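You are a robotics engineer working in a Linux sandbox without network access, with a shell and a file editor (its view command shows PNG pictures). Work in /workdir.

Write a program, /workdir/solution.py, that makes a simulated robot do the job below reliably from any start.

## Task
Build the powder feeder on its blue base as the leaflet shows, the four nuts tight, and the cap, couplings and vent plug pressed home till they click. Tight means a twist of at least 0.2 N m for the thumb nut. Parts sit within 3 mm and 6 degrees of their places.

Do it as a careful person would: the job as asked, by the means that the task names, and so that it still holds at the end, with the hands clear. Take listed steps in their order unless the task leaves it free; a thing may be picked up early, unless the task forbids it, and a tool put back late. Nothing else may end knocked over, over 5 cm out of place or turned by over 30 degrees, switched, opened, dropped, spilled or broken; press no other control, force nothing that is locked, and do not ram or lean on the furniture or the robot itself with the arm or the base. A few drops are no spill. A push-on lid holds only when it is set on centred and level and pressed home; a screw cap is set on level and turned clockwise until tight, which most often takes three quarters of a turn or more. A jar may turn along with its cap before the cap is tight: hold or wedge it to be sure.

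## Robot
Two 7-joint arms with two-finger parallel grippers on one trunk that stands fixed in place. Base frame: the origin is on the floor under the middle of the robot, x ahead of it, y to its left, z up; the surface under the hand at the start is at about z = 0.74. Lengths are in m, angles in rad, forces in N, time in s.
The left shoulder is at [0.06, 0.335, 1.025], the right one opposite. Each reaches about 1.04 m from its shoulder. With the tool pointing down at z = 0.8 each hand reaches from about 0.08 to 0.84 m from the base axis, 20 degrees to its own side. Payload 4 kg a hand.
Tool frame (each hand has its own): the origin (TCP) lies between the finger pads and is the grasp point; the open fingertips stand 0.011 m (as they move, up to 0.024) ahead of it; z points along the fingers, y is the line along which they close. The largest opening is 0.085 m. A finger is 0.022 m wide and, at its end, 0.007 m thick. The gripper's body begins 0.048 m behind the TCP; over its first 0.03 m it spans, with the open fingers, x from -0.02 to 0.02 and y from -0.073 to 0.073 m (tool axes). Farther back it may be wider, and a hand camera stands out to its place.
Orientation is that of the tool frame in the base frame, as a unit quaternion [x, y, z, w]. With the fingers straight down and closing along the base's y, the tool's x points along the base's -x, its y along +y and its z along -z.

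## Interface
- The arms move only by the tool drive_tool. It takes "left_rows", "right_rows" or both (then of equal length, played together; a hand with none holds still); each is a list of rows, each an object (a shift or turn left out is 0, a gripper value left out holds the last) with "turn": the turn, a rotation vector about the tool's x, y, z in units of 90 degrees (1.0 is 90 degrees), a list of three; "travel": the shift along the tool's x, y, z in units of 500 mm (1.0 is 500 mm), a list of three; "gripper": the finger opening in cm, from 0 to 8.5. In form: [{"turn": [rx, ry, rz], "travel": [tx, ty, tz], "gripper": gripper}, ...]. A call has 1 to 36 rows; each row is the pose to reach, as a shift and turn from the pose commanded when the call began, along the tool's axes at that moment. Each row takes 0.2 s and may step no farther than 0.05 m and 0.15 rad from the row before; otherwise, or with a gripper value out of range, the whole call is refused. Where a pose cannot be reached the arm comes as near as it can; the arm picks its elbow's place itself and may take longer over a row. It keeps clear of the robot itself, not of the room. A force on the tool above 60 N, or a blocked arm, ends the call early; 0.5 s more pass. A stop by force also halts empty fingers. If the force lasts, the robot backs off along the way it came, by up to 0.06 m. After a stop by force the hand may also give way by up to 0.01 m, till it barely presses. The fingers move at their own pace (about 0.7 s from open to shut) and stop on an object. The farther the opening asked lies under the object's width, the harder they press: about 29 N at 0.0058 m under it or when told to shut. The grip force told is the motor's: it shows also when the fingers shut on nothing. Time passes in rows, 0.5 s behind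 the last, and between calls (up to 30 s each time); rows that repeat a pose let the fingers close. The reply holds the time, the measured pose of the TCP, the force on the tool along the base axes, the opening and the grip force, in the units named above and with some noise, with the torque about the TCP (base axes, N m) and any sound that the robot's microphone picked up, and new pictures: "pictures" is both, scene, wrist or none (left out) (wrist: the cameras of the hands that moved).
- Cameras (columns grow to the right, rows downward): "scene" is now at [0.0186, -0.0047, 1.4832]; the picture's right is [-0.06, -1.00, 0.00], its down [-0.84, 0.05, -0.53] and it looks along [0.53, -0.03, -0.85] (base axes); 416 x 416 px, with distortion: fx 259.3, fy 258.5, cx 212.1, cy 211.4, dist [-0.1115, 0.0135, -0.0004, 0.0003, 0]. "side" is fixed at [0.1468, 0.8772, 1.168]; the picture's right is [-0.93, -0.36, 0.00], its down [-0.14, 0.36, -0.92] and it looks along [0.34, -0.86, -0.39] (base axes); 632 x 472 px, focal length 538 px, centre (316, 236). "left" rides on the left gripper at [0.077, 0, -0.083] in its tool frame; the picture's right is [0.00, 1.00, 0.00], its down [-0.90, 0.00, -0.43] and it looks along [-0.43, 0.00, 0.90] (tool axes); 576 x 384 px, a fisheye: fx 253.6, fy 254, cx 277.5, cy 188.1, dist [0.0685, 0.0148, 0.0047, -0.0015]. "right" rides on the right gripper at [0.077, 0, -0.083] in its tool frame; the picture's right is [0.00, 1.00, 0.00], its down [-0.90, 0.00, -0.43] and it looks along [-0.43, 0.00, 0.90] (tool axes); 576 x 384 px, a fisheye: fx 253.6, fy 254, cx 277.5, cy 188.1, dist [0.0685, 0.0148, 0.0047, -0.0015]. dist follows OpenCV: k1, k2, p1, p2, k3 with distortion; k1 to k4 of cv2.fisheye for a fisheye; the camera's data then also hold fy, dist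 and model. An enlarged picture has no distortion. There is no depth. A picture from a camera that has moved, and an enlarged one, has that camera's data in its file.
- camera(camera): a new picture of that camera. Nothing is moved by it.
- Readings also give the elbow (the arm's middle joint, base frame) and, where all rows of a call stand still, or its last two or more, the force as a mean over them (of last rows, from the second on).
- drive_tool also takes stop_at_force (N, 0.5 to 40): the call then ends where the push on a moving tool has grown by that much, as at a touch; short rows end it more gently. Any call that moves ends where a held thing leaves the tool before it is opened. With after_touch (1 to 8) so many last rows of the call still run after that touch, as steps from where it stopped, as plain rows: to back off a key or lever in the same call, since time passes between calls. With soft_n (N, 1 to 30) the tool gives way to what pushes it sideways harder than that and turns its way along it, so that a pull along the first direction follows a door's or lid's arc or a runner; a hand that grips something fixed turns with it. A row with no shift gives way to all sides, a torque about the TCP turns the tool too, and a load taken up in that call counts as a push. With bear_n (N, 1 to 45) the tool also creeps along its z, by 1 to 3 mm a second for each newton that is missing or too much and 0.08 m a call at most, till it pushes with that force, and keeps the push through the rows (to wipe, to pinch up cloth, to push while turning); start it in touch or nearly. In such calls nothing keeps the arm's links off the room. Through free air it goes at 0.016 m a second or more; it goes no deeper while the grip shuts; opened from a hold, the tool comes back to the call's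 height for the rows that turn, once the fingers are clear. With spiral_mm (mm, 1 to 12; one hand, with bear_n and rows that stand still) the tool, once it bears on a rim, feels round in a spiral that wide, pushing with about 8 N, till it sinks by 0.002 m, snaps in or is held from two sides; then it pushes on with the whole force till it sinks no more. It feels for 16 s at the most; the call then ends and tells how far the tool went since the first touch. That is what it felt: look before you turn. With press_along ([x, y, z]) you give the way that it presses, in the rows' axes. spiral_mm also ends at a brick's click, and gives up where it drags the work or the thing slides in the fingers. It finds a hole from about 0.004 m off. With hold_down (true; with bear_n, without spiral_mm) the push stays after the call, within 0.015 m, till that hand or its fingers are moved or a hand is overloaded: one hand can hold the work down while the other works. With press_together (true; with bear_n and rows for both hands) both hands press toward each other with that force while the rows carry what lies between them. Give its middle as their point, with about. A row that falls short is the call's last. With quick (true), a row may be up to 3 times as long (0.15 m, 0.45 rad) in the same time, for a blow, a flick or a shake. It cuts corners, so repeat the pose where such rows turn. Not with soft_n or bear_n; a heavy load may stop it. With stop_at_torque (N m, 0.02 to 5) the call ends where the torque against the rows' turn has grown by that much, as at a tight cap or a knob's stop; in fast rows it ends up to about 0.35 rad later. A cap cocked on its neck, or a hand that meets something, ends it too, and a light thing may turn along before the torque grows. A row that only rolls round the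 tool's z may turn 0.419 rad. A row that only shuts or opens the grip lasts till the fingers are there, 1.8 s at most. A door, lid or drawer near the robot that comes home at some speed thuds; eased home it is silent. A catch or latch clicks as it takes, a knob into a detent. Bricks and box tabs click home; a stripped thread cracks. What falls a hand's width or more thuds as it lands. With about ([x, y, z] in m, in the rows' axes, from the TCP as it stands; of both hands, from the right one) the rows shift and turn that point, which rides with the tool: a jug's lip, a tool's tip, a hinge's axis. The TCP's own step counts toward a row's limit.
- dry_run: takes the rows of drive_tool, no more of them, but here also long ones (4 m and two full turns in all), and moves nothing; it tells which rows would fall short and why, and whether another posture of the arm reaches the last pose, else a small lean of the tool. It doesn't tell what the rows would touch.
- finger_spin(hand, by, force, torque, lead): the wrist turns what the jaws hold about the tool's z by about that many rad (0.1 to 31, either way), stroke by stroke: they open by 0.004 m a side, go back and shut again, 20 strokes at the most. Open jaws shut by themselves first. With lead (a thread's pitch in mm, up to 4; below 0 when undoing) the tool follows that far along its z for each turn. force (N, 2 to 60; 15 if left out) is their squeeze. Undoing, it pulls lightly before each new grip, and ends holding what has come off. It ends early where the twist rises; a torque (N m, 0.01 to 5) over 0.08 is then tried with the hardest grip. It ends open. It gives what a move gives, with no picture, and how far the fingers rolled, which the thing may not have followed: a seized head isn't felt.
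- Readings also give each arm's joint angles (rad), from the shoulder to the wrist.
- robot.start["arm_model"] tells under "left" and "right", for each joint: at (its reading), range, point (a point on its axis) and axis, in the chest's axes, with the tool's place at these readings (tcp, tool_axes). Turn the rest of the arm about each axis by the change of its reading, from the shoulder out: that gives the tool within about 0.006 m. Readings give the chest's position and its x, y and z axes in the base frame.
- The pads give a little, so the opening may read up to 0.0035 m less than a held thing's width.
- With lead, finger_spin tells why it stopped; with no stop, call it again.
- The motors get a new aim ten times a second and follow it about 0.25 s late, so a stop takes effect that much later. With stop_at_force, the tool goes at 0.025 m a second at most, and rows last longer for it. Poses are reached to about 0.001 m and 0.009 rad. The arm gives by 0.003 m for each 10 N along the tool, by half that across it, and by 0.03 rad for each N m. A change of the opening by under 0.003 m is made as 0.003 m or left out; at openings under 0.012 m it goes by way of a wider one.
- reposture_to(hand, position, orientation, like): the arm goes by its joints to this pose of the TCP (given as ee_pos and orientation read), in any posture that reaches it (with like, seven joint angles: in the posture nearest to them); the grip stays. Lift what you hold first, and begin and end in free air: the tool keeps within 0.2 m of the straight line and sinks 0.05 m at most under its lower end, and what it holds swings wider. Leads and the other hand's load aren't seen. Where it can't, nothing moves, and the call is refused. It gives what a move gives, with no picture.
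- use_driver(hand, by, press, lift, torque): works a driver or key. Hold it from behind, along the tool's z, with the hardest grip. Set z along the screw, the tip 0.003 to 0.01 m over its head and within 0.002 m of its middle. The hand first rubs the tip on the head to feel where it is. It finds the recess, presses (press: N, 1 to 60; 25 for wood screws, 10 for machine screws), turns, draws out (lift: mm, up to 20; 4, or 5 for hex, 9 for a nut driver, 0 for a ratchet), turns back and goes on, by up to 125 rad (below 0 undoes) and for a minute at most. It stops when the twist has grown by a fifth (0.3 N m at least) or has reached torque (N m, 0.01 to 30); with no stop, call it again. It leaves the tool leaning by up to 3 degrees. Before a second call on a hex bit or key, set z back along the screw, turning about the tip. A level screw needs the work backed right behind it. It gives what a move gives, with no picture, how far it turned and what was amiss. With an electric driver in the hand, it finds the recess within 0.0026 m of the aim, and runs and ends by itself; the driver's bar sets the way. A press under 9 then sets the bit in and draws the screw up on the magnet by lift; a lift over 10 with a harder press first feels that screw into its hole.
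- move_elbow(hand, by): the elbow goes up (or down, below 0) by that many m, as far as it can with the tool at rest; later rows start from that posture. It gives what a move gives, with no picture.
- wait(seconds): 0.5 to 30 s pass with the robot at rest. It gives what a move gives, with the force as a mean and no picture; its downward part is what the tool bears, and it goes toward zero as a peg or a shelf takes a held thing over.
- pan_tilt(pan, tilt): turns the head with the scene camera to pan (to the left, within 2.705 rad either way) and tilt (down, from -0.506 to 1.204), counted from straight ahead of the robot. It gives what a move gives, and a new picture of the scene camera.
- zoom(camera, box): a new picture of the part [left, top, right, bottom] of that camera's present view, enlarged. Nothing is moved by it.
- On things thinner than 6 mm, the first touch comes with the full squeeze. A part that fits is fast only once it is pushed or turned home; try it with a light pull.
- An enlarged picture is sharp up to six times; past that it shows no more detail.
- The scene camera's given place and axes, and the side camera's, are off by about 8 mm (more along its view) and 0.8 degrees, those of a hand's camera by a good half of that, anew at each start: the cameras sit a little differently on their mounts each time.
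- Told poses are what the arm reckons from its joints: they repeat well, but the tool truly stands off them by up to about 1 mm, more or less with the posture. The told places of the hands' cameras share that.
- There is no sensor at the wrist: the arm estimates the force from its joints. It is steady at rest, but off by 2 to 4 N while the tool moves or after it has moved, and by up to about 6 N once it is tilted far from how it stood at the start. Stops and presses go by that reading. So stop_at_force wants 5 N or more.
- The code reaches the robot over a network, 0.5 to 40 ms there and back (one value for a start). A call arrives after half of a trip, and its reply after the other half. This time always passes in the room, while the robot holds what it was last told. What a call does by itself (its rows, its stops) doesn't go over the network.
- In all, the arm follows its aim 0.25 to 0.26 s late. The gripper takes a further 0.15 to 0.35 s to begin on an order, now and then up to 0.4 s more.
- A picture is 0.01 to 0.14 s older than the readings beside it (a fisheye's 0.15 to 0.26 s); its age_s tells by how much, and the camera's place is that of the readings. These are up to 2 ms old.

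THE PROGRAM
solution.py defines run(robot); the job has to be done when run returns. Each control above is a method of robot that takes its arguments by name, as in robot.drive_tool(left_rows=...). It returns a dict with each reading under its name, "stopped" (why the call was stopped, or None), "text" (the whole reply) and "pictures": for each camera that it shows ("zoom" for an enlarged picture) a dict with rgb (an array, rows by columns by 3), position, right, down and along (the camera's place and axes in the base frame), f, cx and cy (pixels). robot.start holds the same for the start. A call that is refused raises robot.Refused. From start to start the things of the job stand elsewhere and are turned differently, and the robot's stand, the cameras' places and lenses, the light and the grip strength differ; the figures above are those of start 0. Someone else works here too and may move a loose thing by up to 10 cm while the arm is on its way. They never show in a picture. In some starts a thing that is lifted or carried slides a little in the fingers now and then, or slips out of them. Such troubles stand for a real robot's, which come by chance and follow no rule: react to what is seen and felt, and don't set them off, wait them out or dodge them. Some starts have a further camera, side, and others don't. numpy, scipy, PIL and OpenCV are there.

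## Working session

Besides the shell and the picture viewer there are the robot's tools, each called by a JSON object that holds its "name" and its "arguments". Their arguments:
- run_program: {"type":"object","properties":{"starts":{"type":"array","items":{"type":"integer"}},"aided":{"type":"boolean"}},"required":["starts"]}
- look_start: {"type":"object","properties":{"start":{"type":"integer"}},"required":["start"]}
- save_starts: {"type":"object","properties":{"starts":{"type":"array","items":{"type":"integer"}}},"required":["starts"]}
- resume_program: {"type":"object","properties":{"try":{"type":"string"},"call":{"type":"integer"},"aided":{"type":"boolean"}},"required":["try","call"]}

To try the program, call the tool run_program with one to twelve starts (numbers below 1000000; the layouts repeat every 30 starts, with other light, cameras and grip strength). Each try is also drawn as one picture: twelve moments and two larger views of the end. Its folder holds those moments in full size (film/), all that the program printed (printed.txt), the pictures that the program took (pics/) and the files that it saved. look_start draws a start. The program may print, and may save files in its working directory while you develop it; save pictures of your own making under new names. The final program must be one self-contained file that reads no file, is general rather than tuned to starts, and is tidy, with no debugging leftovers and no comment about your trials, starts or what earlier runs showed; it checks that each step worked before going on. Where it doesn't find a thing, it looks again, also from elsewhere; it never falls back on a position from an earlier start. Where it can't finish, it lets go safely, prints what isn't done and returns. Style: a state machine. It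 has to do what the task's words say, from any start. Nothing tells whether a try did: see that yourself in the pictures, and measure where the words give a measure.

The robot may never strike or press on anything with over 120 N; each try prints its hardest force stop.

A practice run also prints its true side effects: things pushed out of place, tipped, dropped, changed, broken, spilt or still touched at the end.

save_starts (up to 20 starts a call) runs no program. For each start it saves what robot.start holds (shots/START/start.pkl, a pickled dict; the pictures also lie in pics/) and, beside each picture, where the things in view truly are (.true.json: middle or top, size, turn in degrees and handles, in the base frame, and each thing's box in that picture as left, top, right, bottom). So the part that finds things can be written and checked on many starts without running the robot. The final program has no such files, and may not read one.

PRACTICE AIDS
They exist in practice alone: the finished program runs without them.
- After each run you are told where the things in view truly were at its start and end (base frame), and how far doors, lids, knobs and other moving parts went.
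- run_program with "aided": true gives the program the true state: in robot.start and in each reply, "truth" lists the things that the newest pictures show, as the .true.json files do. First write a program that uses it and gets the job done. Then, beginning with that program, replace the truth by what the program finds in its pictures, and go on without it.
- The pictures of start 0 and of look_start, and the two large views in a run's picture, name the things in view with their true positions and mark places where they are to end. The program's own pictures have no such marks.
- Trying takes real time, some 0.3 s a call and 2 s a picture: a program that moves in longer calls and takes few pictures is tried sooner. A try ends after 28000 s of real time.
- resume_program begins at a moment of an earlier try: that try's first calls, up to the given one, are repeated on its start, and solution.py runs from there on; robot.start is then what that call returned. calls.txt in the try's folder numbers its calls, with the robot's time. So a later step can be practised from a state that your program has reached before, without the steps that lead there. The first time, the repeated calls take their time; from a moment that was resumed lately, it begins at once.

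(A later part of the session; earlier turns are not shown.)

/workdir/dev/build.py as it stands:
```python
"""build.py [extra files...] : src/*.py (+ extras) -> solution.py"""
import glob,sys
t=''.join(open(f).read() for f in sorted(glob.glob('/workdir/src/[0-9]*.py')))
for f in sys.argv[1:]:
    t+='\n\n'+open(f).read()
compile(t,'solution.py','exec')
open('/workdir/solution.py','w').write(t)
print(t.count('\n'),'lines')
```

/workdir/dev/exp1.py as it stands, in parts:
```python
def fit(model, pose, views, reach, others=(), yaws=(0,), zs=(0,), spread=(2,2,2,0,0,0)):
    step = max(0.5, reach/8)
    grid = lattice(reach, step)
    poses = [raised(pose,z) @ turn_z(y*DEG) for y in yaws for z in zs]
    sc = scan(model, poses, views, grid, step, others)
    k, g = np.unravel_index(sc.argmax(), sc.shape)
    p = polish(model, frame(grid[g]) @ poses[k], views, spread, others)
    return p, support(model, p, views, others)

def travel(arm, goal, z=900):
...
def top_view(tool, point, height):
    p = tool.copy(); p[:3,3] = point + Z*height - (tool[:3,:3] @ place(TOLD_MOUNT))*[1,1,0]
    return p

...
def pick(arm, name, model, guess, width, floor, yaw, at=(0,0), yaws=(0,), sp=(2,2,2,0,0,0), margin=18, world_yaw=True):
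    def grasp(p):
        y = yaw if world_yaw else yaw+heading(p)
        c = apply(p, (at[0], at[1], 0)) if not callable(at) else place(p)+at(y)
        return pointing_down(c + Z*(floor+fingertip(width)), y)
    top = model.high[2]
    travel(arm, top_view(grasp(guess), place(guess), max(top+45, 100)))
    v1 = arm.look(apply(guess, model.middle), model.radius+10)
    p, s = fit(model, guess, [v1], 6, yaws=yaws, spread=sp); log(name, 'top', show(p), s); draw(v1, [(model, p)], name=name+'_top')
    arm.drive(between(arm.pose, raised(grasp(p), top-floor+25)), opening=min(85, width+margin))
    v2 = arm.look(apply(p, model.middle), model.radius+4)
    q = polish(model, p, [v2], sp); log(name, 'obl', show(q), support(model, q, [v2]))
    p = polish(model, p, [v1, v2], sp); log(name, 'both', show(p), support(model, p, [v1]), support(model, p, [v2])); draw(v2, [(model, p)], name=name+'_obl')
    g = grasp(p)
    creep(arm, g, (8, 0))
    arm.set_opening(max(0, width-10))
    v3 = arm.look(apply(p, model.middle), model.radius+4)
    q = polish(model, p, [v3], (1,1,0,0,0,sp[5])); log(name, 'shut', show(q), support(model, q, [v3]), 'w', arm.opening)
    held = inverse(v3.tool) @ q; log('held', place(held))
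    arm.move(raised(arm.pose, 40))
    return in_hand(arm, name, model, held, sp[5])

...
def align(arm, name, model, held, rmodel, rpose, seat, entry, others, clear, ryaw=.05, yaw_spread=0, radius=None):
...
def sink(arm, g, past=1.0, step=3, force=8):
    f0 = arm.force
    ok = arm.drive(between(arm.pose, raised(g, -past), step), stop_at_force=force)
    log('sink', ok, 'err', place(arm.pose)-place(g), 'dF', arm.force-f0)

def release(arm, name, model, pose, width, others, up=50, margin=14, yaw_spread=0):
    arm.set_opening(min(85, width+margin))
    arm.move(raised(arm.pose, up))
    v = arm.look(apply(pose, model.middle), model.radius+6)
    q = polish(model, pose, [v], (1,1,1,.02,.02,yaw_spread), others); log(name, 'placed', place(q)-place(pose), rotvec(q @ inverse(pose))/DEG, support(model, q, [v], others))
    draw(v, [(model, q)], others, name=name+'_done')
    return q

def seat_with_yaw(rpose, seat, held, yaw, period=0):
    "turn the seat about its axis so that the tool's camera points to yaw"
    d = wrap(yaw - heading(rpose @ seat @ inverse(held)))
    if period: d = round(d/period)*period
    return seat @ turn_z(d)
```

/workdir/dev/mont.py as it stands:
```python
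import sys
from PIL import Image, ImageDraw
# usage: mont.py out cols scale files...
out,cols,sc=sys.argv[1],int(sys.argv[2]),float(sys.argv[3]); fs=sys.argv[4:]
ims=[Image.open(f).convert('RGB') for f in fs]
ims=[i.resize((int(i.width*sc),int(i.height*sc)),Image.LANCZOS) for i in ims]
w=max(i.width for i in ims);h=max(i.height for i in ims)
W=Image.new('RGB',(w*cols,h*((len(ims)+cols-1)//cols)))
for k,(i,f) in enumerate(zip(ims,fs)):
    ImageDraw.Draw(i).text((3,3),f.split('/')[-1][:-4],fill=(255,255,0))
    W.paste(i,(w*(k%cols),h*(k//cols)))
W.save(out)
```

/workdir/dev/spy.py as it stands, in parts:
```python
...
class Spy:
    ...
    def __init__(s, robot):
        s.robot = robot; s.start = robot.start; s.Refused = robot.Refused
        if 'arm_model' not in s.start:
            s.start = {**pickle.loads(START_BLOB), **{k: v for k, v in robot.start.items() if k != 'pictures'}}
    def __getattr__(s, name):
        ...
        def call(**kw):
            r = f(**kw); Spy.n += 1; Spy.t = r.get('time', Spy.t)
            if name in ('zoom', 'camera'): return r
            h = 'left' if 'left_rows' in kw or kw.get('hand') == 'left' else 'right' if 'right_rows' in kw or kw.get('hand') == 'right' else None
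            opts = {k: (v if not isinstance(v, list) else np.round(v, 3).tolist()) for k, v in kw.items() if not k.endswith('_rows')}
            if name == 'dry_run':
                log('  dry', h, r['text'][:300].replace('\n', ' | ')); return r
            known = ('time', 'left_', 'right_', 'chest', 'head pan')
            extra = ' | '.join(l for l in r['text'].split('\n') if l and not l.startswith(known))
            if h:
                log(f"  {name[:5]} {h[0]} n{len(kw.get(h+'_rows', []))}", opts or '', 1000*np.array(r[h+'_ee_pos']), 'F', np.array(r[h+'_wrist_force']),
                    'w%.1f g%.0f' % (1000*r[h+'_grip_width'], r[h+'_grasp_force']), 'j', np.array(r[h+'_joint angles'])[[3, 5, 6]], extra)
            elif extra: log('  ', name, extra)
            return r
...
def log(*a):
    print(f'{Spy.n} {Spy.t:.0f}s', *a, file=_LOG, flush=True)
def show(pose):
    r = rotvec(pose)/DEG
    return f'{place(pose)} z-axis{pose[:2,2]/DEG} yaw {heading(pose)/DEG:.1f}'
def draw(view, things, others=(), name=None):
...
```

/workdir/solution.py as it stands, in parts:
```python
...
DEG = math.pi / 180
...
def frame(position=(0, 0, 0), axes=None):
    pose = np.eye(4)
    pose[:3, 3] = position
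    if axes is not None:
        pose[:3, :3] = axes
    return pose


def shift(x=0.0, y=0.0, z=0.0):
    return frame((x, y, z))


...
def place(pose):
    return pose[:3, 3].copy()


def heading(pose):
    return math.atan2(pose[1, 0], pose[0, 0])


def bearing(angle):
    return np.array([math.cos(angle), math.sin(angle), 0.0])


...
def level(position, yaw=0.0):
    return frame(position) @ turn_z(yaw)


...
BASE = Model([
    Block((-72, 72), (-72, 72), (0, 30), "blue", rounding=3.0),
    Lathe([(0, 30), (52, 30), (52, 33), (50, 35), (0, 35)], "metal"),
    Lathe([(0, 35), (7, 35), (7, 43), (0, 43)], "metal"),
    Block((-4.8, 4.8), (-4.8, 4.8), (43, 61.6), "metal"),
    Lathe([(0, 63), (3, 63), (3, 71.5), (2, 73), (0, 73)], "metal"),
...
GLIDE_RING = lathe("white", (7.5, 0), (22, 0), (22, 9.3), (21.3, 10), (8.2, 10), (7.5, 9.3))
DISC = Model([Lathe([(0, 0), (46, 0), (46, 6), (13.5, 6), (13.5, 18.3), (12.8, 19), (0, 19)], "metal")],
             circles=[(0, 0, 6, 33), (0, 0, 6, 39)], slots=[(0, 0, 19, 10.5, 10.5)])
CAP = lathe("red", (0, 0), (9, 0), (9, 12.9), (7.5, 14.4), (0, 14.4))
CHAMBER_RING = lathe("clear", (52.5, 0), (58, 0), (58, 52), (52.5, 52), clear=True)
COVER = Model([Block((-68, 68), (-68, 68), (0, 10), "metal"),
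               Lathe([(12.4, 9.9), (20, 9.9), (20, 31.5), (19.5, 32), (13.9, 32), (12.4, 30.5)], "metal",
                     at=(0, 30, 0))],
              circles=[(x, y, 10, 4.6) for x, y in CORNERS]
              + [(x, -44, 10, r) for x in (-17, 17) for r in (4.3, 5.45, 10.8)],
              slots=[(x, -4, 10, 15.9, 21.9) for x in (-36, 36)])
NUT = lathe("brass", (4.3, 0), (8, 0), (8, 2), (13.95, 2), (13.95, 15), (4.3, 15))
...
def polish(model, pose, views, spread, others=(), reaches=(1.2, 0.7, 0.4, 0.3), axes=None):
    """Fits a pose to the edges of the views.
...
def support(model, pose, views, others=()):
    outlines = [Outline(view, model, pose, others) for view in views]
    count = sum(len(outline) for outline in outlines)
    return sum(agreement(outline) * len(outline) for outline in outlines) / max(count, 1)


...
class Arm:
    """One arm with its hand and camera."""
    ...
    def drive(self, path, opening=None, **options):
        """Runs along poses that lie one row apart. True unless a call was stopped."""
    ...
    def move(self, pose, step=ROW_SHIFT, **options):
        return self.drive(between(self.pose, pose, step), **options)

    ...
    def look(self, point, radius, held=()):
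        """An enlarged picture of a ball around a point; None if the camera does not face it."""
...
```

```bash
cd /workdir; cat runs/010_start0/log.txt | cut -c1-230
```

```text
1 2s   drive r n6  [ 329.3 -520.  1040.4] F [-0.3  1.   0.6] w85.2 g0 j [1.78 1.62 2.84] right joints allow a turn about the tool's z of: [6.283, -0.524]
2 3s   drive l n1  [ 442.8  123.6 1041. ] F [ 1.   0.1 -1.6] w50.4 g0 j [1.48 1.36 2.41] left joints allow a turn about the tool's z of: [1.396, -5.934]
5 5s   drive l n1  [ 442.8  123.6 1041. ] F [ 0.9  0.4 -1.5] w28.4 g0 j [1.48 1.36 2.41] left joints allow a turn about the tool's z of: [1.396, -5.934]
8 8s   drive l n1  [ 442.8  123.6 1041. ] F [ 1.   0.3 -1.5] w85.2 g0 j [1.48 1.36 2.41] left joints allow a turn about the tool's z of: [1.396, -5.934]
10 10s calib 0.7958740028904958 [ 73.75  -3.62 -77.32] [-0.21 -0.29 -0.21]
11 11s   drive r n1  [ 329.3 -520.  1040.4] F [-0.2  0.7  0.6] w50.4 g0 j [1.78 1.62 2.84] right joints allow a turn about the tool's z of: [6.283, -0.524]
14 14s   drive r n1  [ 329.3 -520.  1040.4] F [-0.2  0.8  0.7] w28.4 g0 j [1.78 1.62 2.84] right joints allow a turn about the tool's z of: [6.283, -0.524]
17 16s   drive r n1  [ 329.3 -520.  1040.4] F [-0.1  0.8  0.7] w85.2 g0 j [1.78 1.62 2.84] right joints allow a turn about the tool's z of: [6.283, -0.524]
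19 17s calib 0.8323501525562084 [ 75.82  -0.21 -79.44] [0.1  0.44 0.17]
20 22s   drive l n22  [313.8 239.9 912.8] F [ 0.1  0.8 -0.3] w85.2 g0 j [ 2.24  0.79 -0.11] left joints allow a turn about the tool's z of: [4.712, -2.967]
21 24s   drive l n4  [300.6 251.  838.8] F [ 2.   0.7 -0.9] w85.2 g0 j [ 2.4   0.46 -0.39] left joints allow a turn about the tool's z of: [5.061, -4.538]
22 24s   drive l n1  [301.2 250.5 840.3] F [ 1.8  0.7 -1.1] w85.2 g0 j [ 2.4   0.47 -0.4 ] left joints allow a turn about the tool's z of: [5.061, -4.538]
22 24s travel miss 1.2 pred [284.38   0.53  -0.87] roll -0.396
24 26s glide top [378.82 250.82 740.26] z-axis[0. 0.] yaw 0.0 0.9627427959090116
25 27s   drive l n2  [379.1 251.8 797.2] F [ 0.2  0.2 -1.3] w62.4 g0 j [ 2.22  0.42 -0.36] left joints allow a turn about the tool's z of: [4.538, -4.014]
27 28s glide obl [378.45 250.8  739.49] z-axis[0. 0.] yaw 0.0 0.9356023032480012
27 28s glide both [378.81 250.82 740.24] z-axis[0. 0.] yaw 0.0 0.9617640239993549 0.8804398859673473
28 29s   drive l n1  [378.9 250.6 772.3] F [ 1.6 -0.1 -0.4] w62.4 g0 j [ 2.24  0.33 -0.38] left joints allow a turn about the tool's z of: [4.538, -4.014]
28 29s    gap 8 err [ 0.09 -0.22  0.55] [ 4. -0.  4.]
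29 29s   drive l n1  [379.  250.8 763.4] F [ 1.8  0.2 -0.9] w62.4 g0 j [ 2.25  0.3  -0.36] left joints allow a turn about the tool's z of: [4.538, -4.014]
29 29s    gap 0 err [ 0.19 -0.02 -0.35] [-4. -2. -8.]
30 31s   drive l n1  [379.  250.8 763.4] F [ 1.5  0.3 -0.8] w44.0 g25 j [ 2.25  0.3  -0.36] left joints allow a turn about the tool's z of: [4.538, -4.014]
32 32s glide shut [378.61 250.64 740.24] z-axis[0. 0.] yaw 0.0 0.8230921875623322 w 44.0
32 32s held [-0.45 -0.07 23.04]
33 33s   drive l n1  [379.5 250.9 804. ] F [ 0.8 -0.1 -1.5] w44.0 g25 j [ 2.22  0.44 -0.35] left joints allow a turn about the tool's z of: [4.538, -4.014]
35 34s glide in hand: free [-0.19  0.05  0.48] [-0.09 -0.25  0.  ] 0.8958818110402629 tight [0.14 0.02 0.12] [-0.01 -0.59  0.  ] 0.8630157575054915
36 37s   drive l n12  [ 323.  -100.9  899.5] F [-0.8  1.1 -0.1] w44.0 g25 j [ 1.52  1.03 -1.13] left joints allow a turn about the tool's z of: [4.887, -2.618]
36 37s travel miss 1.1 pred [541.64   1.06  -1.25] roll -1.129
38 38s glide recv top [ 401.01 -100.16  740.36] z-axis[0. 0.] yaw 3.9 0.7999913810033221
39 40s   drive l n4  [ 401.7 -100.8  851.9] F [-0.2  0.5  0.8] w44.0 g25 j [ 1.39  1.   -1.02] left joints allow a turn about the tool's z of: [4.712, -2.793]
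41 40s glide in hand: free [-0.41  0.01  0.5 ] [-0.07  0.38 -0.  ] 0.8813854771124309 tight [-0.03 -0.03  0.09] [-0.   -0.03  0.  ] 0.8393362040168028
42 40s glide recv obl [ 400.51 -100.32  739.93] z-axis[0. 0.] yaw 3.8 0.7924175216940829
42 40s glide recv both [ 400.71 -100.26  740.  ] z-axis[0. 0.] yaw 3.8 0.7606480382836822 0.7455088991799156
43 42s   drive l n1  [400.9 -99.6 841.6] F [1.  1.4 0.2] w44.0 g25 j [ 1.4   0.98 -1.02] left joints allow a turn about the tool's z of: [4.712, -2.793]
43 42s    gap 44 err [-0.36  0.64 -0.64] [ 2.58 -0.96  1.42]
44 42s   drive l n1  [ 401.4 -100.5  837.7] F [0.5 1.3 0.8] w44.0 g26 j [ 1.41  0.97 -1.02] left joints allow a turn about the tool's z of: [4.712, -2.793]
44 42s    gap 39.5 err [ 0.14 -0.26 -0.04] [ 0.58 -0.97  1.43]
45 46s   drive l n14 {'stop_at_force': 8} [ 401.7 -100.5  798.5] F [-0.8  2.2  3.6] w44.0 g25 j [ 1.44  0.88 -1.02] left joints allow a turn about the tool's z of: [4.712, -2.793]
45 46s sink True err [ 0.44 -0.26  0.26] dF [-1.3  0.9  2.8]
46 47s   drive l n1  [ 401.7 -100.6  797.4] F [-0.3  2.1  1.3] w58.0 g0 j [ 1.44  0.88 -1.03] left joints allow a turn about the tool's z of: [4.712, -2.793]
47 48s   drive l n2  [ 402.  -100.3  867.5] F [ 1.7 -0.7 -1.1] w58.0 g0 j [ 1.38  1.03 -1.  ] left joints allow a turn about the tool's z of: [4.712, -2.793]
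49 49s glide placed [ 0.46 -0.28 -0.35] [-0.05 -0.26 -0.  ] 0.9540447379844951
50 52s   drive l n15  [260.  384.9 840.2] F [ 0.2  0.7 -0.1] w58.0 g0 j [2.53 0.42 0.27] left joints allow a turn about the tool's z of: [4.712, -3.491]
51 53s   drive l n1  [260.2 383.6 840.9] F [ 0.9  0.5 -1.1] w58.0 g0 j [2.53 0.42 0.14] left joints allow a turn about the tool's z of: [4.712, -3.316]
51 53s travel miss 2.2 pred [240.03   0.48  -0.35] roll 0.141
53 54s disc top [336.86 383.83 740.54] z-axis[0. 0.] yaw -154.0 0.979774644001757
54 56s   drive l n2  [336.8 383.7 808.2] F [-1.1  0.2  0.4] w44.8 g0 j [2.36 0.37 0.02] left joints allow a turn about the tool's z of: [4.189, -4.538]
56 57s disc obl [336.36 383.95 740.18] z-axis[0. 0.] yaw -154.0 0.01991933960492642
56 57s disc both [336.86 383.83 740.54] z-axis[0. 0.] yaw -154.3 0.9797252836146942 0.015014980851534574
57 58s   drive l n1  [336.1 383.6 780. ] F [ 1.4 -0.9 -0.1] w44.8 g0 j [ 2.38  0.27 -0.01] left joints allow a turn about the tool's z of: [4.189, -4.538]
57 58s    gap 8 err [-0.76 -0.23  0.13] [-2.04  5.99  5.26]
58 59s   drive l n1  [337.8 384.3 772.1] F [ 0.7  0.3 -1.1] w44.8 g0 j [ 2.39  0.22 -0.01] left joints allow a turn about the tool's z of: [4.189, -4.538]
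58 59s    gap 0 err [0.94 0.47 0.23] [-1.97 -4.01 -4.74]
59 60s   drive l n1  [337.8 384.3 772.1] F [ 0.7  0.  -1.3] w16.8 g0 j [ 2.39  0.22 -0.01] left joints allow a turn about the tool's z of: [4.189, -4.538]
61 61s disc shut [336.9  383.81 740.54] z-axis[0. 0.] yaw -154.3 0.02321117262299255 w 16.8
61 61s held [-0.9   0.25 31.39]
62 62s   drive l n1  [337.3 384.3 811.8] F [ 0.3 -1.   0.1] w16.8 g0 j [2.35 0.38 0.02] left joints allow a turn about the tool's z of: [4.189, -4.538]
64 63s disc in hand: free [ 0.22  0.23 -0.26] [-0.31  0.44 -0.28] 0.053700025558524454 tight [0.05 0.02 0.  ] [ 0.03  0.07 -0.  ] 0.042058144058845726
65 66s   drive l n14  [329.8 -73.8 898.3] F [-0.3  0.8 -1.7] w16.8 g0 j [ 1.58  1.02 -0.87] left joints allow a turn about the tool's z of: [4.538, -3.316]
66 67s   drive l n1  [329.4 -71.2 899.8] F [-0.5  0.2 -1.7] w16.8 g0 j [ 1.59  1.02 -0.86] left joints allow a turn about the tool's z of: [4.538, -3.142]
66 67s travel miss 1.7 pred [521.27   1.02  -0.86] roll -0.864
68 68s disc recv top [ 401.06 -100.56  740.45] z-axis[0. 0.] yaw 3.9 0.7369564600918993
69 69s   drive l n3  [ 402.3 -100.1  859.6] F [ 0.8 -0.3 -1. ] w16.8 g0 j [ 1.39  1.03 -0.78] left joints allow a turn about the tool's z of: [4.363, -3.142]
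71 70s disc in hand: free [ 0.12  0.2  -0.73] [-0.37  0.12  0.12] 0.11285617577790535 tight [-0.02 -0.04  0.  ] [-0.01 -0.01 -0.01] 0.08943397924287003
72 70s disc recv obl [ 400.56 -100.45  740.07] z-axis[0. 0.] yaw 3.9 0.870375478829397
72 70s disc recv both [ 400.72 -100.49  740.43] z-axis[0. 0.] yaw 3.9 0.700778421724279 0.8247616214186315
73 72s   drive l n1  [401.5 -99.8 849.7] F [ 1.9 -0.3 -1.4] w16.8 g0 j [ 1.39  1.02 -0.77] left joints allow a turn about the tool's z of: [4.363, -3.142]
73 72s    gap 34 err [-0.03  0.65 -1.13] [ 2.66  4.94 -1.59]
74 72s   drive l n1  [ 401.8 -101.   847.2] F [ 1.3  0.6 -0.7] w16.8 g0 j [ 1.4   1.01 -0.78] left joints allow a turn about the tool's z of: [4.363, -3.142]
74 72s    gap 29.5 err [ 0.27 -0.55  0.87] [ 1.18 -2.93 -3.54]
75 75s   drive l n11 {'stop_at_force': 8} [ 401.4 -100.8  815.9] F [-0.1 -0.3  0.5] w16.8 g0 j [ 1.43  0.93 -0.8 ] left joints allow a turn about the tool's z of: [4.363, -3.142]
75 75s sink True err [-0.13 -0.35 -0.93] dF [-1.4 -0.9  1.2]
76 76s   drive l n1  [ 401.4 -100.8  815.8] F [ 0.  -0.1  0.6] w40.8 g0 j [ 1.43  0.93 -0.8 ] left joints allow a turn about the tool's z of: [4.363, -3.142]
77 77s   drive l n2  [ 401.7 -100.1  875.8] F [ 0.1  1.4 -1.1] w40.8 g0 j [ 1.38  1.07 -0.76] left joints allow a turn about the tool's z of: [4.363, -3.142]
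79 78s disc placed [ 0.25  0.06 -0.21] [-0.2  -0.38  0.41] 0.09076804574511897
80 80s   drive l n8  [232.6  39.5 840.8] F [ 0.5 -0.5  0.3] w40.8 g0 j [ 2.15  0.6  -1.28] left joints allow a turn about the tool's z of: [5.411, -2.793]
81 81s   drive l n1  [233.3  39.9 839.7] F [ 0.4 -0.2  0.3] w40.8 g0 j [ 2.15  0.6  -1.3 ] left joints allow a turn about the tool's z of: [5.411, -2.793]
81 81s travel miss 1.0 pred [364.49   0.64  -1.47] roll -1.304
83 82s cap top [310.89  39.82 740.71] z-axis[0. 0.] yaw 0.0 0.9803508596879246
84 83s   drive l n2  [310.9  40.  803.8] F [-0.6 -0.5 -1. ] w36.0 g0 j [ 2.04  0.57 -1.16] left joints allow a turn about the tool's z of: [5.061, -3.316]
86 84s cap obl [310.68  39.72 740.08] z-axis[0. 0.] yaw 0.0 0.9846076448224867
86 84s cap both [310.89  39.76 740.44] z-axis[0. 0.] yaw 0.0 0.9676050914706849 0.9752792188664892
87 85s   drive l n1  [310.5  39.4 774.5] F [ 0.5  1.6 -1.4] w36.0 g0 j [ 2.06  0.48 -1.2 ] left joints allow a turn about the tool's z of: [5.061, -3.316]
87 85s    gap 8 err [-0.39 -0.36 -0.2 ] [-4.  4.  2.]
88 86s   drive l n1  [310.5  39.9 766.7] F [-0.4  0.5  0.5] w36.0 g0 j [ 2.06  0.46 -1.22] left joints allow a turn about the tool's z of: [5.061, -3.316]
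88 86s    gap 0 err [-0.39  0.14 -0.  ] [ 2. -2.  0.]
89 87s   drive l n1  [311.2  39.9 766.8] F [-0.3  1.   0.1] w18.0 g26 j [ 2.06  0.46 -1.22] left joints allow a turn about the tool's z of: [5.061, -3.316]
91 88s cap shut [310.79  39.78 740.44] z-axis[0. 0.] yaw 0.0 0.8951462596996105 w 18.0
91 88s held [-0.58 -0.01 26.33]
92 89s   drive l n1  [310.9  40.4 806.1] F [ 0.2 -2.4 -2.2] w18.0 g26 j [ 2.04  0.58 -1.17] left joints allow a turn about the tool's z of: [5.061, -3.316]
94 90s cap in hand: free [ 0.21 -0.03 -0.11] [ 0.13 -0.52 -0.  ] 0.92997013278846 tight [ 0.11  0.   -0.01] [ 0.01 -0.45 -0.  ] 0.9134740556861809
95 92s   drive l n8  [ 323.9 -101.   899.6] F [ 0.7  0.2 -2.5] w18.0 g26 j [ 1.51  1.05 -1.24] left joints allow a turn about the tool's z of: [4.887, -2.618]
96 93s   drive l n1  [ 322.9 -100.9  900. ] F [ 0.5  0.6 -1. ] w18.0 g27 j [ 1.5   1.06 -1.23] left joints allow a turn about the tool's z of: [4.887, -2.618]
96 93s travel miss 0.8 pred [542.83   1.07  -1.25] roll -1.232
98 94s cap recv top [ 400.92 -100.13  740.54] z-axis[0. 0.] yaw 3.9 0.8093501164610425
99 95s   drive l n4  [402.1 -99.9 855.3] F [0.1 0.7 1. ] w18.0 g26 j [ 1.38  1.03 -1.1 ] left joints allow a turn about the tool's z of: [4.712, -2.793]
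101 96s cap in hand: free [ 0.06 -0.02 -0.06] [ 0.09 -0.06 -0.  ] 0.9238844589565499 tight [ 0.02 -0.   -0.01] [ 0.   -0.05 -0.  ] 0.9228861262692408
102 96s cap recv obl [ 400.57 -100.51  739.88] z-axis[0. 0.] yaw 3.8 0.803031272111614
102 96s cap recv both [ 400.65 -100.35  740.01] z-axis[0. 0.] yaw 3.8 0.7643511602734259 0.7816225035371673
103 97s   drive l n1  [ 401.1 -100.6  845.5] F [ 1.1 -0.5  1.1] w18.0 g26 j [ 1.39  1.01 -1.11] left joints allow a turn about the tool's z of: [4.712, -2.793]
103 97s    gap 15 err [-0.15 -0.21  0.18] [-3.01  2.03  0.62]
104 98s   drive l n1  [ 402.2 -100.   840.8] F [0.6 0.6 0.8] w18.0 g26 j [ 1.4  1.  -1.1] left joints allow a turn about the tool's z of: [4.712, -2.793]
104 98s    gap 10.5 err [ 0.95  0.39 -0.02] [-5.01  4.03  0.62]
105 100s   drive l n8 {'stop_at_force': 8} [ 401.2 -100.4  832. ] F [-1.   1.9  6. ] w18.0 g26 j [ 1.41  0.98 -1.12] left joints allow a turn about the tool's z of: [4.712, -2.793]
105 100s sink True err [-0.05 -0.01  1.68] dF [-1.6  1.3  5.2]
106 103s   drive l n10 {'bear_n': 20} [ 401.  -100.5  830.3] F [-4.8  7.2 20.6] w18.0 g25 j [ 1.41  0.97 -1.12] left joints allow a turn about the tool's z of: [4.712, -2.793] | heard: snap
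106 103s pressed [-0.25 -0.11 -0.02] dict_keys(['stopped', 'text', 'time', 'left_ee_pos', 'left_orientation', 'left_wrist_force', 'left_mean force', 'left_ft_torque', 'left_grip_width', 'left_grasp_force', 'left_joint angles', 'le
107 104s   drive l n1  [ 400.9 -100.5  830.2] F [-0.7  0.9  0.3] w32.0 g0 j [ 1.41  0.97 -1.12] left joints allow a turn about the tool's z of: [4.712, -2.793]
108 105s   drive l n2  [ 401.2 -100.1  868.8] F [ 0.9  0.9 -1.2] w32.0 g0 j [ 1.37  1.06 -1.09] left joints allow a turn about the tool's z of: [4.712, -2.793]
110 106s cap placed [ 0.02 -0.01  0.38] [ 0.01 -0.45  0.  ] 0.9919557504993195
110 106s END
```

```bash
cd /workdir
python - <<'E'
p='/workdir/dev/spy.py'; t=open(p).read()
t=t.replace("known = ('time', 'left_', 'right_', 'chest', 'head pan')","known = ('time', 'left_', 'right_', 'chest', 'head pan', 'left joints', 'right joints')")
t=t.replace("s.start = {**pickle.loads(START_BLOB),","s.start = {**pickle.load(open('/workdir/shots/0/start.pkl','rb')),")
open(p,'w').write(t)
p='/workdir/dev/exp1.py'; t=open(p).read()
t=t.replace("""    p = polish(model, p, [v1, v2], sp); log(name, 'both'""","""    if support(model, q, [v2]) < 0.4:
        travel(arm, top_view(grasp(p), place(p), 160))
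        v = arm.look(place(p), 150); p, s = fit(model, p, [v], 100, fine=2.5); log('refound', show(p), s)
        return pick(arm, name, model, p, width, floor, yaw, at, yaws, sp, margin, world_yaw)
    p = polish(model, p, [v1, v2], sp); log(name, 'both'""")
t=t.replace("spread=(2,2,2,0,0,0)):\n    step = max(0.5, reach/8)","spread=(2,2,2,0,0,0), fine=None):\n    step = fine or max(0.5, reach/8)")
open(p,'w').write(t)
E
cat > dev/exp1_run.py <<'E'
def run(robot):
    robot = Spy(robot)
    L, R = Arm(robot, 'left'), Arm(robot, 'right')
    R.move(frame((330,-520,1040), R.pose[:3,:3]))
    M = pickle.load(open('/workdir/runs/010_start0/mounts.pkl', 'rb')); L.mount, R.mount = M['left'], M['right']
    base = level((400.5,-100,740), 3.8*DEG); others = []
    held = pick(L, 'glide', GLIDE_RING, level((378,251,740)), 44, 1.5, 0)
    seat = seat_with_yaw(base, shift(z=35), held, 0)
    base, held, g = align(L, 'glide', GLIDE_RING, held, BASE, base, seat, 38, others, 900)
    sink(L, g)
    others.append((GLIDE_RING, release(L, 'glide', GLIDE_RING, base @ seat, 44, [(BASE, base)], up=70)))
    held = pick(L, 'disc', DISC, level((336,384,740), -155*DEG), 27, 7.5, 155*DEG, yaws=range(-45,45,5), sp=(2,2,2,0,0,.1), world_yaw=False)
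    seat = seat_with_yaw(base, shift(z=45), held, 0, math.pi/2)
    base, held, g = align(L, 'disc', DISC, held, BASE, base, seat, 28, others, 900, yaw_spread=.03)
    sink(L, g)
    others.append((DISC, release(L, 'disc', DISC, base @ seat, 27, [(BASE, base)], up=60, yaw_spread=.05)))
    held = pick(L, 'cap', CAP, level((310,40,740)), 18, 2, 0)
    seat = seat_with_yaw(base, shift(z=64), held, 0)
    base, held, g = align(L, 'cap', CAP, held, BASE, base, seat, 9, others, 900)
    sink(L, g, step=1.5)
    L.drive([L.pose]*10, bear_n=20)
    log('pressed', place(L.pose)-place(g), {k: v for k, v in L.reply.items() if not k.startswith(('left_', 'right_', 'text'))})
    others.append((CAP, release(L, 'cap', CAP, base @ seat, 18, [(BASE, base)]+others, up=50)))
    log('RING')
    held = pick(L, 'ring', CHAMBER_RING, level((514,247,740)), 5.4, 28, 0, at=lambda y: 55.25*bearing(y+math.pi/2), margin=24)
    seat = seat_with_yaw(base, shift(z=30), held, heading(base))
    base, held, g = align(L, 'ring', CHAMBER_RING, held, BASE, base, seat, 77, others, 920)
    sink(L, g, step=4)
    others.append((CHAMBER_RING, release(L, 'ring', CHAMBER_RING, base @ seat, 5.4, [(BASE, base)]+others, up=70)))
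    log('COVER')
    held = pick(L, 'cover', COVER, level((484.4,71.5,740), -84.2*DEG), 40, 12, 90*DEG, at=(0,30), sp=(2,2,2,0,0,.1), world_yaw=False)
    seat = shift(z=82)
    base, held, g = align(L, 'cover', COVER, held, BASE, base, seat, 25, others, 920, yaw_spread=.03)
    sink(L, g, step=2)
    cover = release(L, 'cover', COVER, base @ seat, 40, [(BASE, base)]+others, up=60, yaw_spread=.03)
    others.append((COVER, cover))
    L.move(frame((330,380,1000), L.pose[:3,:3]))
    log('NUT')
    held = pick(R, 'nut', NUT, level((470,-305,740)), 28, 2.5, 0)
    seat = seat_with_yaw(base, shift(-54,-54,92), held, 0)
    base, held, g = align(R, 'nut', NUT, held, BASE, base, seat, 15, others, 900, radius=50)
    sink(R, g, step=1.5, force=5)
    v = R.look(place(R.pose @ held), 30); draw(v, [], name='nut_on')
    log('END')
E
python dev/build.py dev/spy.py dev/exp1.py dev/exp1_run.py
```

```text
987 lines
```

{"name": "run_program", "arguments": {"starts": [0]}}

```text
start 0: the program ran to its end; ended at 175 s after 176 calls; force stops 0; side effects: feeder nut0 is still touched; picture: runs/011_start0/film.png
truly, at the start (base frame, m): feeder drive base middle [0.418, -0.099, 0.793], turned 4.0 degrees; glide ring middle [0.378, 0.251, 0.745], turned 87.0 degrees; metering disc middle [0.336, 0.384, 0.749], turned -155.0 degrees; chamber ring middle [0.514, 0.247, 0.766], turned 96.0 degrees; chamber cover middle [0.484, 0.071, 0.756], turned -84.0 degrees; white spreader shoe middle [0.549, -0.036, 0.767], turned 12.0 degrees; black suction shoe middle [0.638, -0.089, 0.767], turned 132.0 degrees; hopper funnel middle [0.579, -0.536, 0.768], turned 176.0 degrees; stirrer cone middle [0.603, 0.004, 0.776], turned -147.0 degrees; sight tube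 middle [0.547, 0.363, 0.768], turned -105.0 degrees; powder sieve middle [0.457, -0.507, 0.75], turned -44.0 degrees; hopper lid middle [0.711, -0.313, 0.75], turned 27.0 degrees; red hub cap middle [0.31, 0.04, 0.747], turned -86.0 degrees; thumb nut middle [0.47, -0.305, 0.747], turned -135.0 degrees; thumb nut middle [0.307, -0.241, 0.747], turned 141.0 degrees; thumb nut middle [0.289, -0.161, 0.747], turned -4.0 degrees
truly, at the end (base frame, m): feeder drive base middle [0.418, -0.099, 0.793], turned 4.0 degrees; glide ring middle [0.401, -0.1, 0.78], turned 87.0 degrees; metering disc middle [0.4, -0.1, 0.794], turned -175.0 degrees; chamber ring middle [0.4, -0.1, 0.796], turned 99.0 degrees; chamber cover middle [0.401, -0.099, 0.848], turned 4.0 degrees; white spreader shoe middle [0.549, -0.036, 0.767], turned 12.0 degrees; black suction shoe middle [0.638, -0.089, 0.767], turned 132.0 degrees; hopper funnel middle [0.579, -0.536, 0.768], turned 176.0 degrees; stirrer cone middle [0.603, 0.004, 0.776], turned -147.0 degrees; sight tube middle [0.547, 0.363, 0.768], turned -105.0 degrees; powder sieve middle [0.457, -0.507, 0.75], turned -44.0 degrees; hopper lid middle [0.711, -0.313, 0.75], turned 27.0 degrees; red hub cap middle [0.4, -0.1, 0.812], turned -85.0 degrees; thumb nut middle [0.35, -0.158, 0.85], turned -135.0 degrees; thumb nut middle [0.307, -0.241, 0.747], turned 141.0 degrees; thumb nut middle [0.289, -0.161, 0.747], turned -4.0 degrees
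```

```bash
cd /workdir; grep -v "drive . n[0-9]*  \|gap\|travel" runs/011_start0/log.txt | cut -c1-200 | tail -n +12
```

```text
27 31s sink True err [0.51 0.29 0.17] dF [ 0.1 -0.1  1.2]
31 34s glide placed [ 0.44  0.16 -0.15] [-0.04 -0.24 -0.  ] 0.9507922184055513
35 39s disc top [336.79 383.86 740.43] z-axis[0. 0.] yaw -154.3 0.9795418712471564
38 42s disc obl [336.83 383.61 739.64] z-axis[0. 0.] yaw -154.4 0.9290743238827481
38 42s disc both [336.84 383.63 739.69] z-axis[0. 0.] yaw -154.5 0.7119289280998076 0.9264858523372304
43 45s disc shut [336.41 383.69 739.69] z-axis[0. 0.] yaw -154.4 0.895233939694489 w 26.8
43 45s held [-1.34  0.02 31.54]
46 47s disc in hand: free [ 0.12  0.01 -0.2 ] [ 0.12  0.22 -0.16] 0.9154874718853142 tight [ 0.07  0.01 -0.12] [ 0.09  0.19 -0.17] 0.9160594800321957
50 52s disc recv top [ 401.05 -100.46  740.62] z-axis[0. 0.] yaw 3.9 0.7221185197232892
53 55s disc in hand: free [ 0.03 -0.    0.82] [0.01 0.03 1.07] 0.9536685619262197 tight [0.4  0.11 0.15] [0.29 0.51 0.17] 0.7733809147535751
54 55s disc recv obl [ 400.62 -100.46  740.1 ] z-axis[0. 0.] yaw 3.9 0.7842955544467591
54 55s disc recv both [ 400.95 -100.41  740.65] z-axis[0. 0.] yaw 3.8 0.7281356827703569 0.746049368336917
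57 59s   drive l n11 {'stop_at_force': 8} [ 401.8 -101.2  817.4] F [-0.5 -1.  -3.7] w26.8 g27 j [ 1.41  1.   -0.89] 
57 59s sink True err [-0.14 -0.45  0.19] dF [ 0.1 -2.6 -0.7]
61 62s disc placed [-0.07 -0.02 -0.76] [-0.08 -0.22  1.13] 0.9362286801044218
64 66s cap top [311.33  39.79 740.41] z-axis[0. 0.] yaw 0.0 0.9805955277186377
67 68s cap obl [311.08  39.73 740.  ] z-axis[0. 0.] yaw 0.0 0.9871342941416446
67 68s cap both [311.33  39.77 740.4 ] z-axis[0. 0.] yaw 0.0 0.9785505992668184 0.9806169569829721
72 73s cap shut [310.97  40.17 740.4 ] z-axis[0. 0.] yaw 0.0 0.8929653480295678 w 18.0
72 73s held [-0.67 -0.08 26.2 ]
75 74s cap in hand: free [-0.01 -0.03  0.19] [ 0.09 -0.53  0.  ] 0.9184731376413027 tight [ 0.1  -0.02  0.03] [ 0.01 -0.51  0.  ] 0.9175064099231405
78 78s cap recv top [ 400.99 -100.12  740.18] z-axis[0. 0.] yaw 3.9 0.7839802843543443
81 80s cap in hand: free [-0.08  0.01  0.08] [ 0.08 -0.01  0.  ] 0.917768646799965 tight [-0.02  0.02  0.01] [ 0.01 -0.02  0.  ] 0.9160049256840166
82 80s cap recv obl [ 400.63 -100.5   739.82] z-axis[0. 0.] yaw 3.8 0.7944261685446435
82 80s cap recv both [ 400.69 -100.31  739.93] z-axis[0. 0.] yaw 3.8 0.7586032292396135 0.776474547068791
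85 84s   drive l n8 {'stop_at_force': 8} [ 401.6 -100.1  831.8] F [-0.1  1.7  4.3] w18.0 g24 j [ 1.43  0.97 -1.21] 
85 84s sink True err [0.3  0.1  1.62] dF [-0.5  1.8  4.1]
86 87s   drive l n10 {'bear_n': 20} [ 401.6 -100.2  828.5] F [-2.5  7.3 18.6] w18.0 g24 j [ 1.43  0.97 -1.22] heard: snap
86 87s pressed [ 0.3   0.   -1.68] {'stopped': None, 'time': 86.7, "left joints allow a turn about the tool's z of": [4.712, -2.793], 'chest position': [-0.0004, 0.0002, 1.0246], 'chest axes': [[1.0, 
90 90s cap placed [0.09 0.08 0.52] [-0.01 -0.55 -0.  ] 0.9818536195468858
90 90s RING
93 94s ring top [514.77 246.91 739.64] z-axis[0. 0.] yaw 0.0 0.7753051718029654
96 96s ring obl [514.55 246.71 739.33] z-axis[0. 0.] yaw 0.0 0.7431503953231172
96 96s ring both [514.6  246.79 739.38] z-axis[0. 0.] yaw 0.0 0.7390560269067086 0.7405234853255828
101 100s ring shut [514.54 246.77 739.38] z-axis[0. 0.] yaw 0.0 0.43379148161588715 w 6.0
101 100s held [ 0.47 55.45 52.62]
104 102s ring in hand: free [-0.9   0.35  0.85] [-0.66 -0.3   0.  ] 0.7168093678499163 tight [-0.09 -0.01  0.01] [ 0.02 -0.34 -0.  ] 0.4642049076102383
107 106s ring recv top [ 401.08 -100.37  740.49] z-axis[0. 0.] yaw 3.9 0.7730476289608731
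110 109s ring in hand: free [-0.92  0.37  0.97] [-0.59  0.11  0.  ] 0.6568259144538938 tight [-0.03 -0.09  0.02] [ 0.02 -0.02 -0.  ] 0.4044126527826541
111 109s ring recv obl [ 401.17 -100.5   739.89] z-axis[0. 0.] yaw 3.8 0.7439475341817676
111 109s ring recv both [ 401.11 -100.4   740.26] z-axis[0. 0.] yaw 3.8 0.767416031739381 0.7435321659914028
114 115s   drive l n20 {'stop_at_force': 8} [397.4 -44.7 822.2] F [ 0.5  0.5 -0.2] w6.0 g28 j [ 1.59  0.88 -1.24] 
114 115s sink True err [ 0.02  0.45 -0.68] dF [-2.   0.3  0.4]
118 118s ring placed [ 0.09 -0.01  0.06] [-0.62 -0.17 -0.  ] 0.5754124682158637
118 118s COVER
122 122s cover top [484.77  71.65 740.62] z-axis[0. 0.] yaw -84.2 0.8846727100181527
125 124s cover obl [484.57  71.52 739.82] z-axis[0. 0.] yaw -84.2 0.8699250345062509
125 124s cover both [484.68  71.58 740.18] z-axis[0. 0.] yaw -84.2 0.8578237895346876 0.8482863637706034
130 128s cover shut [484.29  71.66 740.18] z-axis[0. 0.] yaw -84.0 0.8001058019191947 w 40.0
130 128s held [-29.82  -0.02  33.9 ]
133 130s cover in hand: free [-0.44  0.43  1.08] [ 0.85 -0.61  0.23] 0.2702364463547394 tight [-0.12  0.03 -0.  ] [0.76 0.   0.03] 0.24073779059818254
137 135s cover recv top [400.45 -99.66 740.55] z-axis[0. 0.] yaw 3.9 0.8271183580844361
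140 138s cover in hand: free [ 1.33  0.12 -1.24] [0.1  0.08 0.11] 0.2960292321076141 tight [ 0.07  0.03 -0.  ] [-0.23  0.01  0.27] 0.2141365677498356
141 138s cover recv obl [400.5  -99.7  740.11] z-axis[0. 0.] yaw 3.9 0.6976670588632125
141 138s cover recv both [400.46 -99.65 740.51] z-axis[0. 0.] yaw 3.9 0.8270261233633225 0.6954076118214116
144 142s   drive l n14 {'stop_at_force': 8} [398.5 -69.  868.2] F [ 0.3 -3.2 -1.9] w40.0 g28 j [ 1.5   0.96 -2.58] stopped in row 11 (left hand): the force on the tool changed by as much as was asked;
144 142s sink False err [ 0.05  0.64 11.98] dF [ 0.4 -0.2  3.1]
148 145s cover placed [ 0.25  0.67 -0.5 ] [-0.37 -0.06  0.02] 0.26115882921738526
149 148s NUT
153 156s nut top [ 470.22 -303.4   739.24] z-axis[0. 0.] yaw 0.0 0.8680387652306061
156 158s nut obl [ 469.34 -303.62  739.25] z-axis[0. 0.] yaw 0.0 0.8292034285172553
156 158s nut both [ 470.15 -303.5   740.41] z-axis[0. 0.] yaw 0.0 0.8090784634554203 0.7574446380894749
161 163s nut shut [ 469.91 -303.52  740.41] z-axis[0. 0.] yaw 0.0 0.7296816468331733 w 26.4
161 163s held [-0.12 -0.15 26.72]
164 164s nut in hand: free [-0.41 -0.05  0.58] [ 0.28 -0.55  0.01] 0.7331323351543872 tight [0.13 0.   0.03] [ 0.01 -0.68  0.01] 0.7163879994616984
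167 168s nut recv top [399.56 -99.63 740.75] z-axis[0. 0.] yaw 4.1 0.9087807185316579
170 170s nut in hand: free [-0.53 -0.    0.44] [ 0.08  0.27 -0.  ] 0.7754947626751961 tight [-0.07 -0.    0.  ] [-0.   -0.12  0.  ] 0.76812979804797
171 170s nut recv obl [399.52 -99.89 740.84] z-axis[0. 0.] yaw 3.7 0.6903222981052244
171 170s nut recv both [399.72 -99.76 740.8 ] z-axis[0. 0.] yaw 3.9 0.9052620445430658 0.6498848801963826
174 174s   drive r n12 {'stop_at_force': 5} [ 349.9 -156.8  868.9] F [ 0.3 -0.3  2.3] w26.4 g29 j [ 2.09  0.76 -0.95] stopped in row 7 (right hand): the force on the tool changed by as much as was ask
174 174s sink False err [-0.03  0.45  9.35] dF [ 0.3 -0.4  2.7]
176 175s END
```

```bash
cd /workdir && python dev/mont.py /tmp/m.png 3 1 runs/011_start0/d_*ring_hand.jpg runs/011_start0/d_*cover_hand.jpg runs/011_start0/d_*cover_done.jpg runs/011_start0/d_*nut_on.jpg; tail -14 runs/011_start0/log.txt | cut -c1-330; grep -n "" runs/011_start0/log.txt | sed -n '/cover recv both/,/NUT/p' | cut -c1-300
```

```text
165 167s   drive r n10  [ 272.5 -158.1  900.9] F [ 0.5 -0.6  0.6] w26.4 g28 j [ 2.22  0.78 -0.93] 
165 167s travel miss 1.4 pred [337.97   0.8    1.04] roll 0.927
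167 168s nut recv top [399.56 -99.63 740.75] z-axis[0. 0.] yaw 4.1 0.9087807185316579
168 169s   drive r n3  [ 349.9 -157.5  890.2] F [-0.6  0.2  1.3] w26.4 g28 j [ 2.06  0.82 -0.9 ] 
170 170s nut in hand: free [-0.53 -0.    0.44] [ 0.08  0.27 -0.  ] 0.7754947626751961 tight [-0.07 -0.    0.  ] [-0.   -0.12  0.  ] 0.76812979804797
171 170s nut recv obl [399.52 -99.89 740.84] z-axis[0. 0.] yaw 3.7 0.6903222981052244
171 170s nut recv both [399.72 -99.76 740.8 ] z-axis[0. 0.] yaw 3.9 0.9052620445430658 0.6498848801963826
172 171s   drive r n1  [ 350.4 -157.5  880. ] F [-0.3 -0.2  1.2] w26.4 g29 j [ 2.07  0.8  -0.93] 
172 171s    gap 21 err [ 0.47 -0.25 -0.55] [-4.26 -1.53  1.61]
173 172s   drive r n1  [ 350.3 -157.2  876.4] F [ 0.   0.1 -0.4] w26.4 g29 j [ 2.08  0.78 -0.94] 
173 172s    gap 16.5 err [0.37 0.05 0.35] [ 1.68 -3.56 -6.42]
174 174s   drive r n12 {'stop_at_force': 5} [ 349.9 -156.8  868.9] F [ 0.3 -0.3  2.3] w26.4 g29 j [ 2.09  0.76 -0.95] stopped in row 7 (right hand): the force on the tool changed by as much as was asked; the commanded pose now lies on the row's line, as far along as the tool got
174 174s sink False err [-0.03  0.45  9.35] dF [ 0.3 -0.4  2.7]
176 175s END
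157:141 138s cover recv both [400.46 -99.65 740.51] z-axis[0. 0.] yaw 3.9 0.8270261233633225 0.6954076118214116
158:142 139s   drive l n1  [398.8 -69.3 887.2] F [ 0.   0.3 -3.9] w40.0 g28 j [ 1.47  1.02 -2.58] 
159:142 139s    gap 31 err [ 0.35  0.34 -0.02] [ 1.81 -0.25 -4.46]
160:143 140s   drive l n1  [397.6 -72.4 882. ] F [-0.1 -3.  -5. ] w40.0 g28 j [ 1.48  1.   -2.59] 
161:143 140s    gap 26.5 err [-0.85 -2.76 -0.72] [-2.31 -4.62 -3.  ]
162:144 142s   drive l n14 {'stop_at_force': 8} [398.5 -69.  868.2] F [ 0.3 -3.2 -1.9] w40.0 g28 j [ 1.5   0.96 -2.58] stopped in row 11 (left hand): the force on the tool changed by as much as was asked; the commanded pose now lies on the row's line, as far along as the tool got
163:144 142s sink False err [ 0.05  0.64 11.98] dF [ 0.4 -0.2  3.1]
164:145 143s   drive l n1  [398.6 -69.  868.4] F [ 0.9 -2.5  0.7] w54.8 g0 j [ 1.5   0.96 -2.58] 
165:146 144s   drive l n2  [399.2 -68.6 928.4] F [-0.4  1.6 -0.6] w54.8 g0 j [ 1.41  1.13 -2.57] 
166:148 145s cover placed [ 0.25  0.67 -0.5 ] [-0.37 -0.06  0.02] 0.26115882921738526
167:149 148s   drive l n11  [ 330.4  379.9 1000. ] F [ 0.3 -1.5 -0.2] w54.8 g0 j [ 2.04  1.12 -1.45] 
168:149 148s NUT
```

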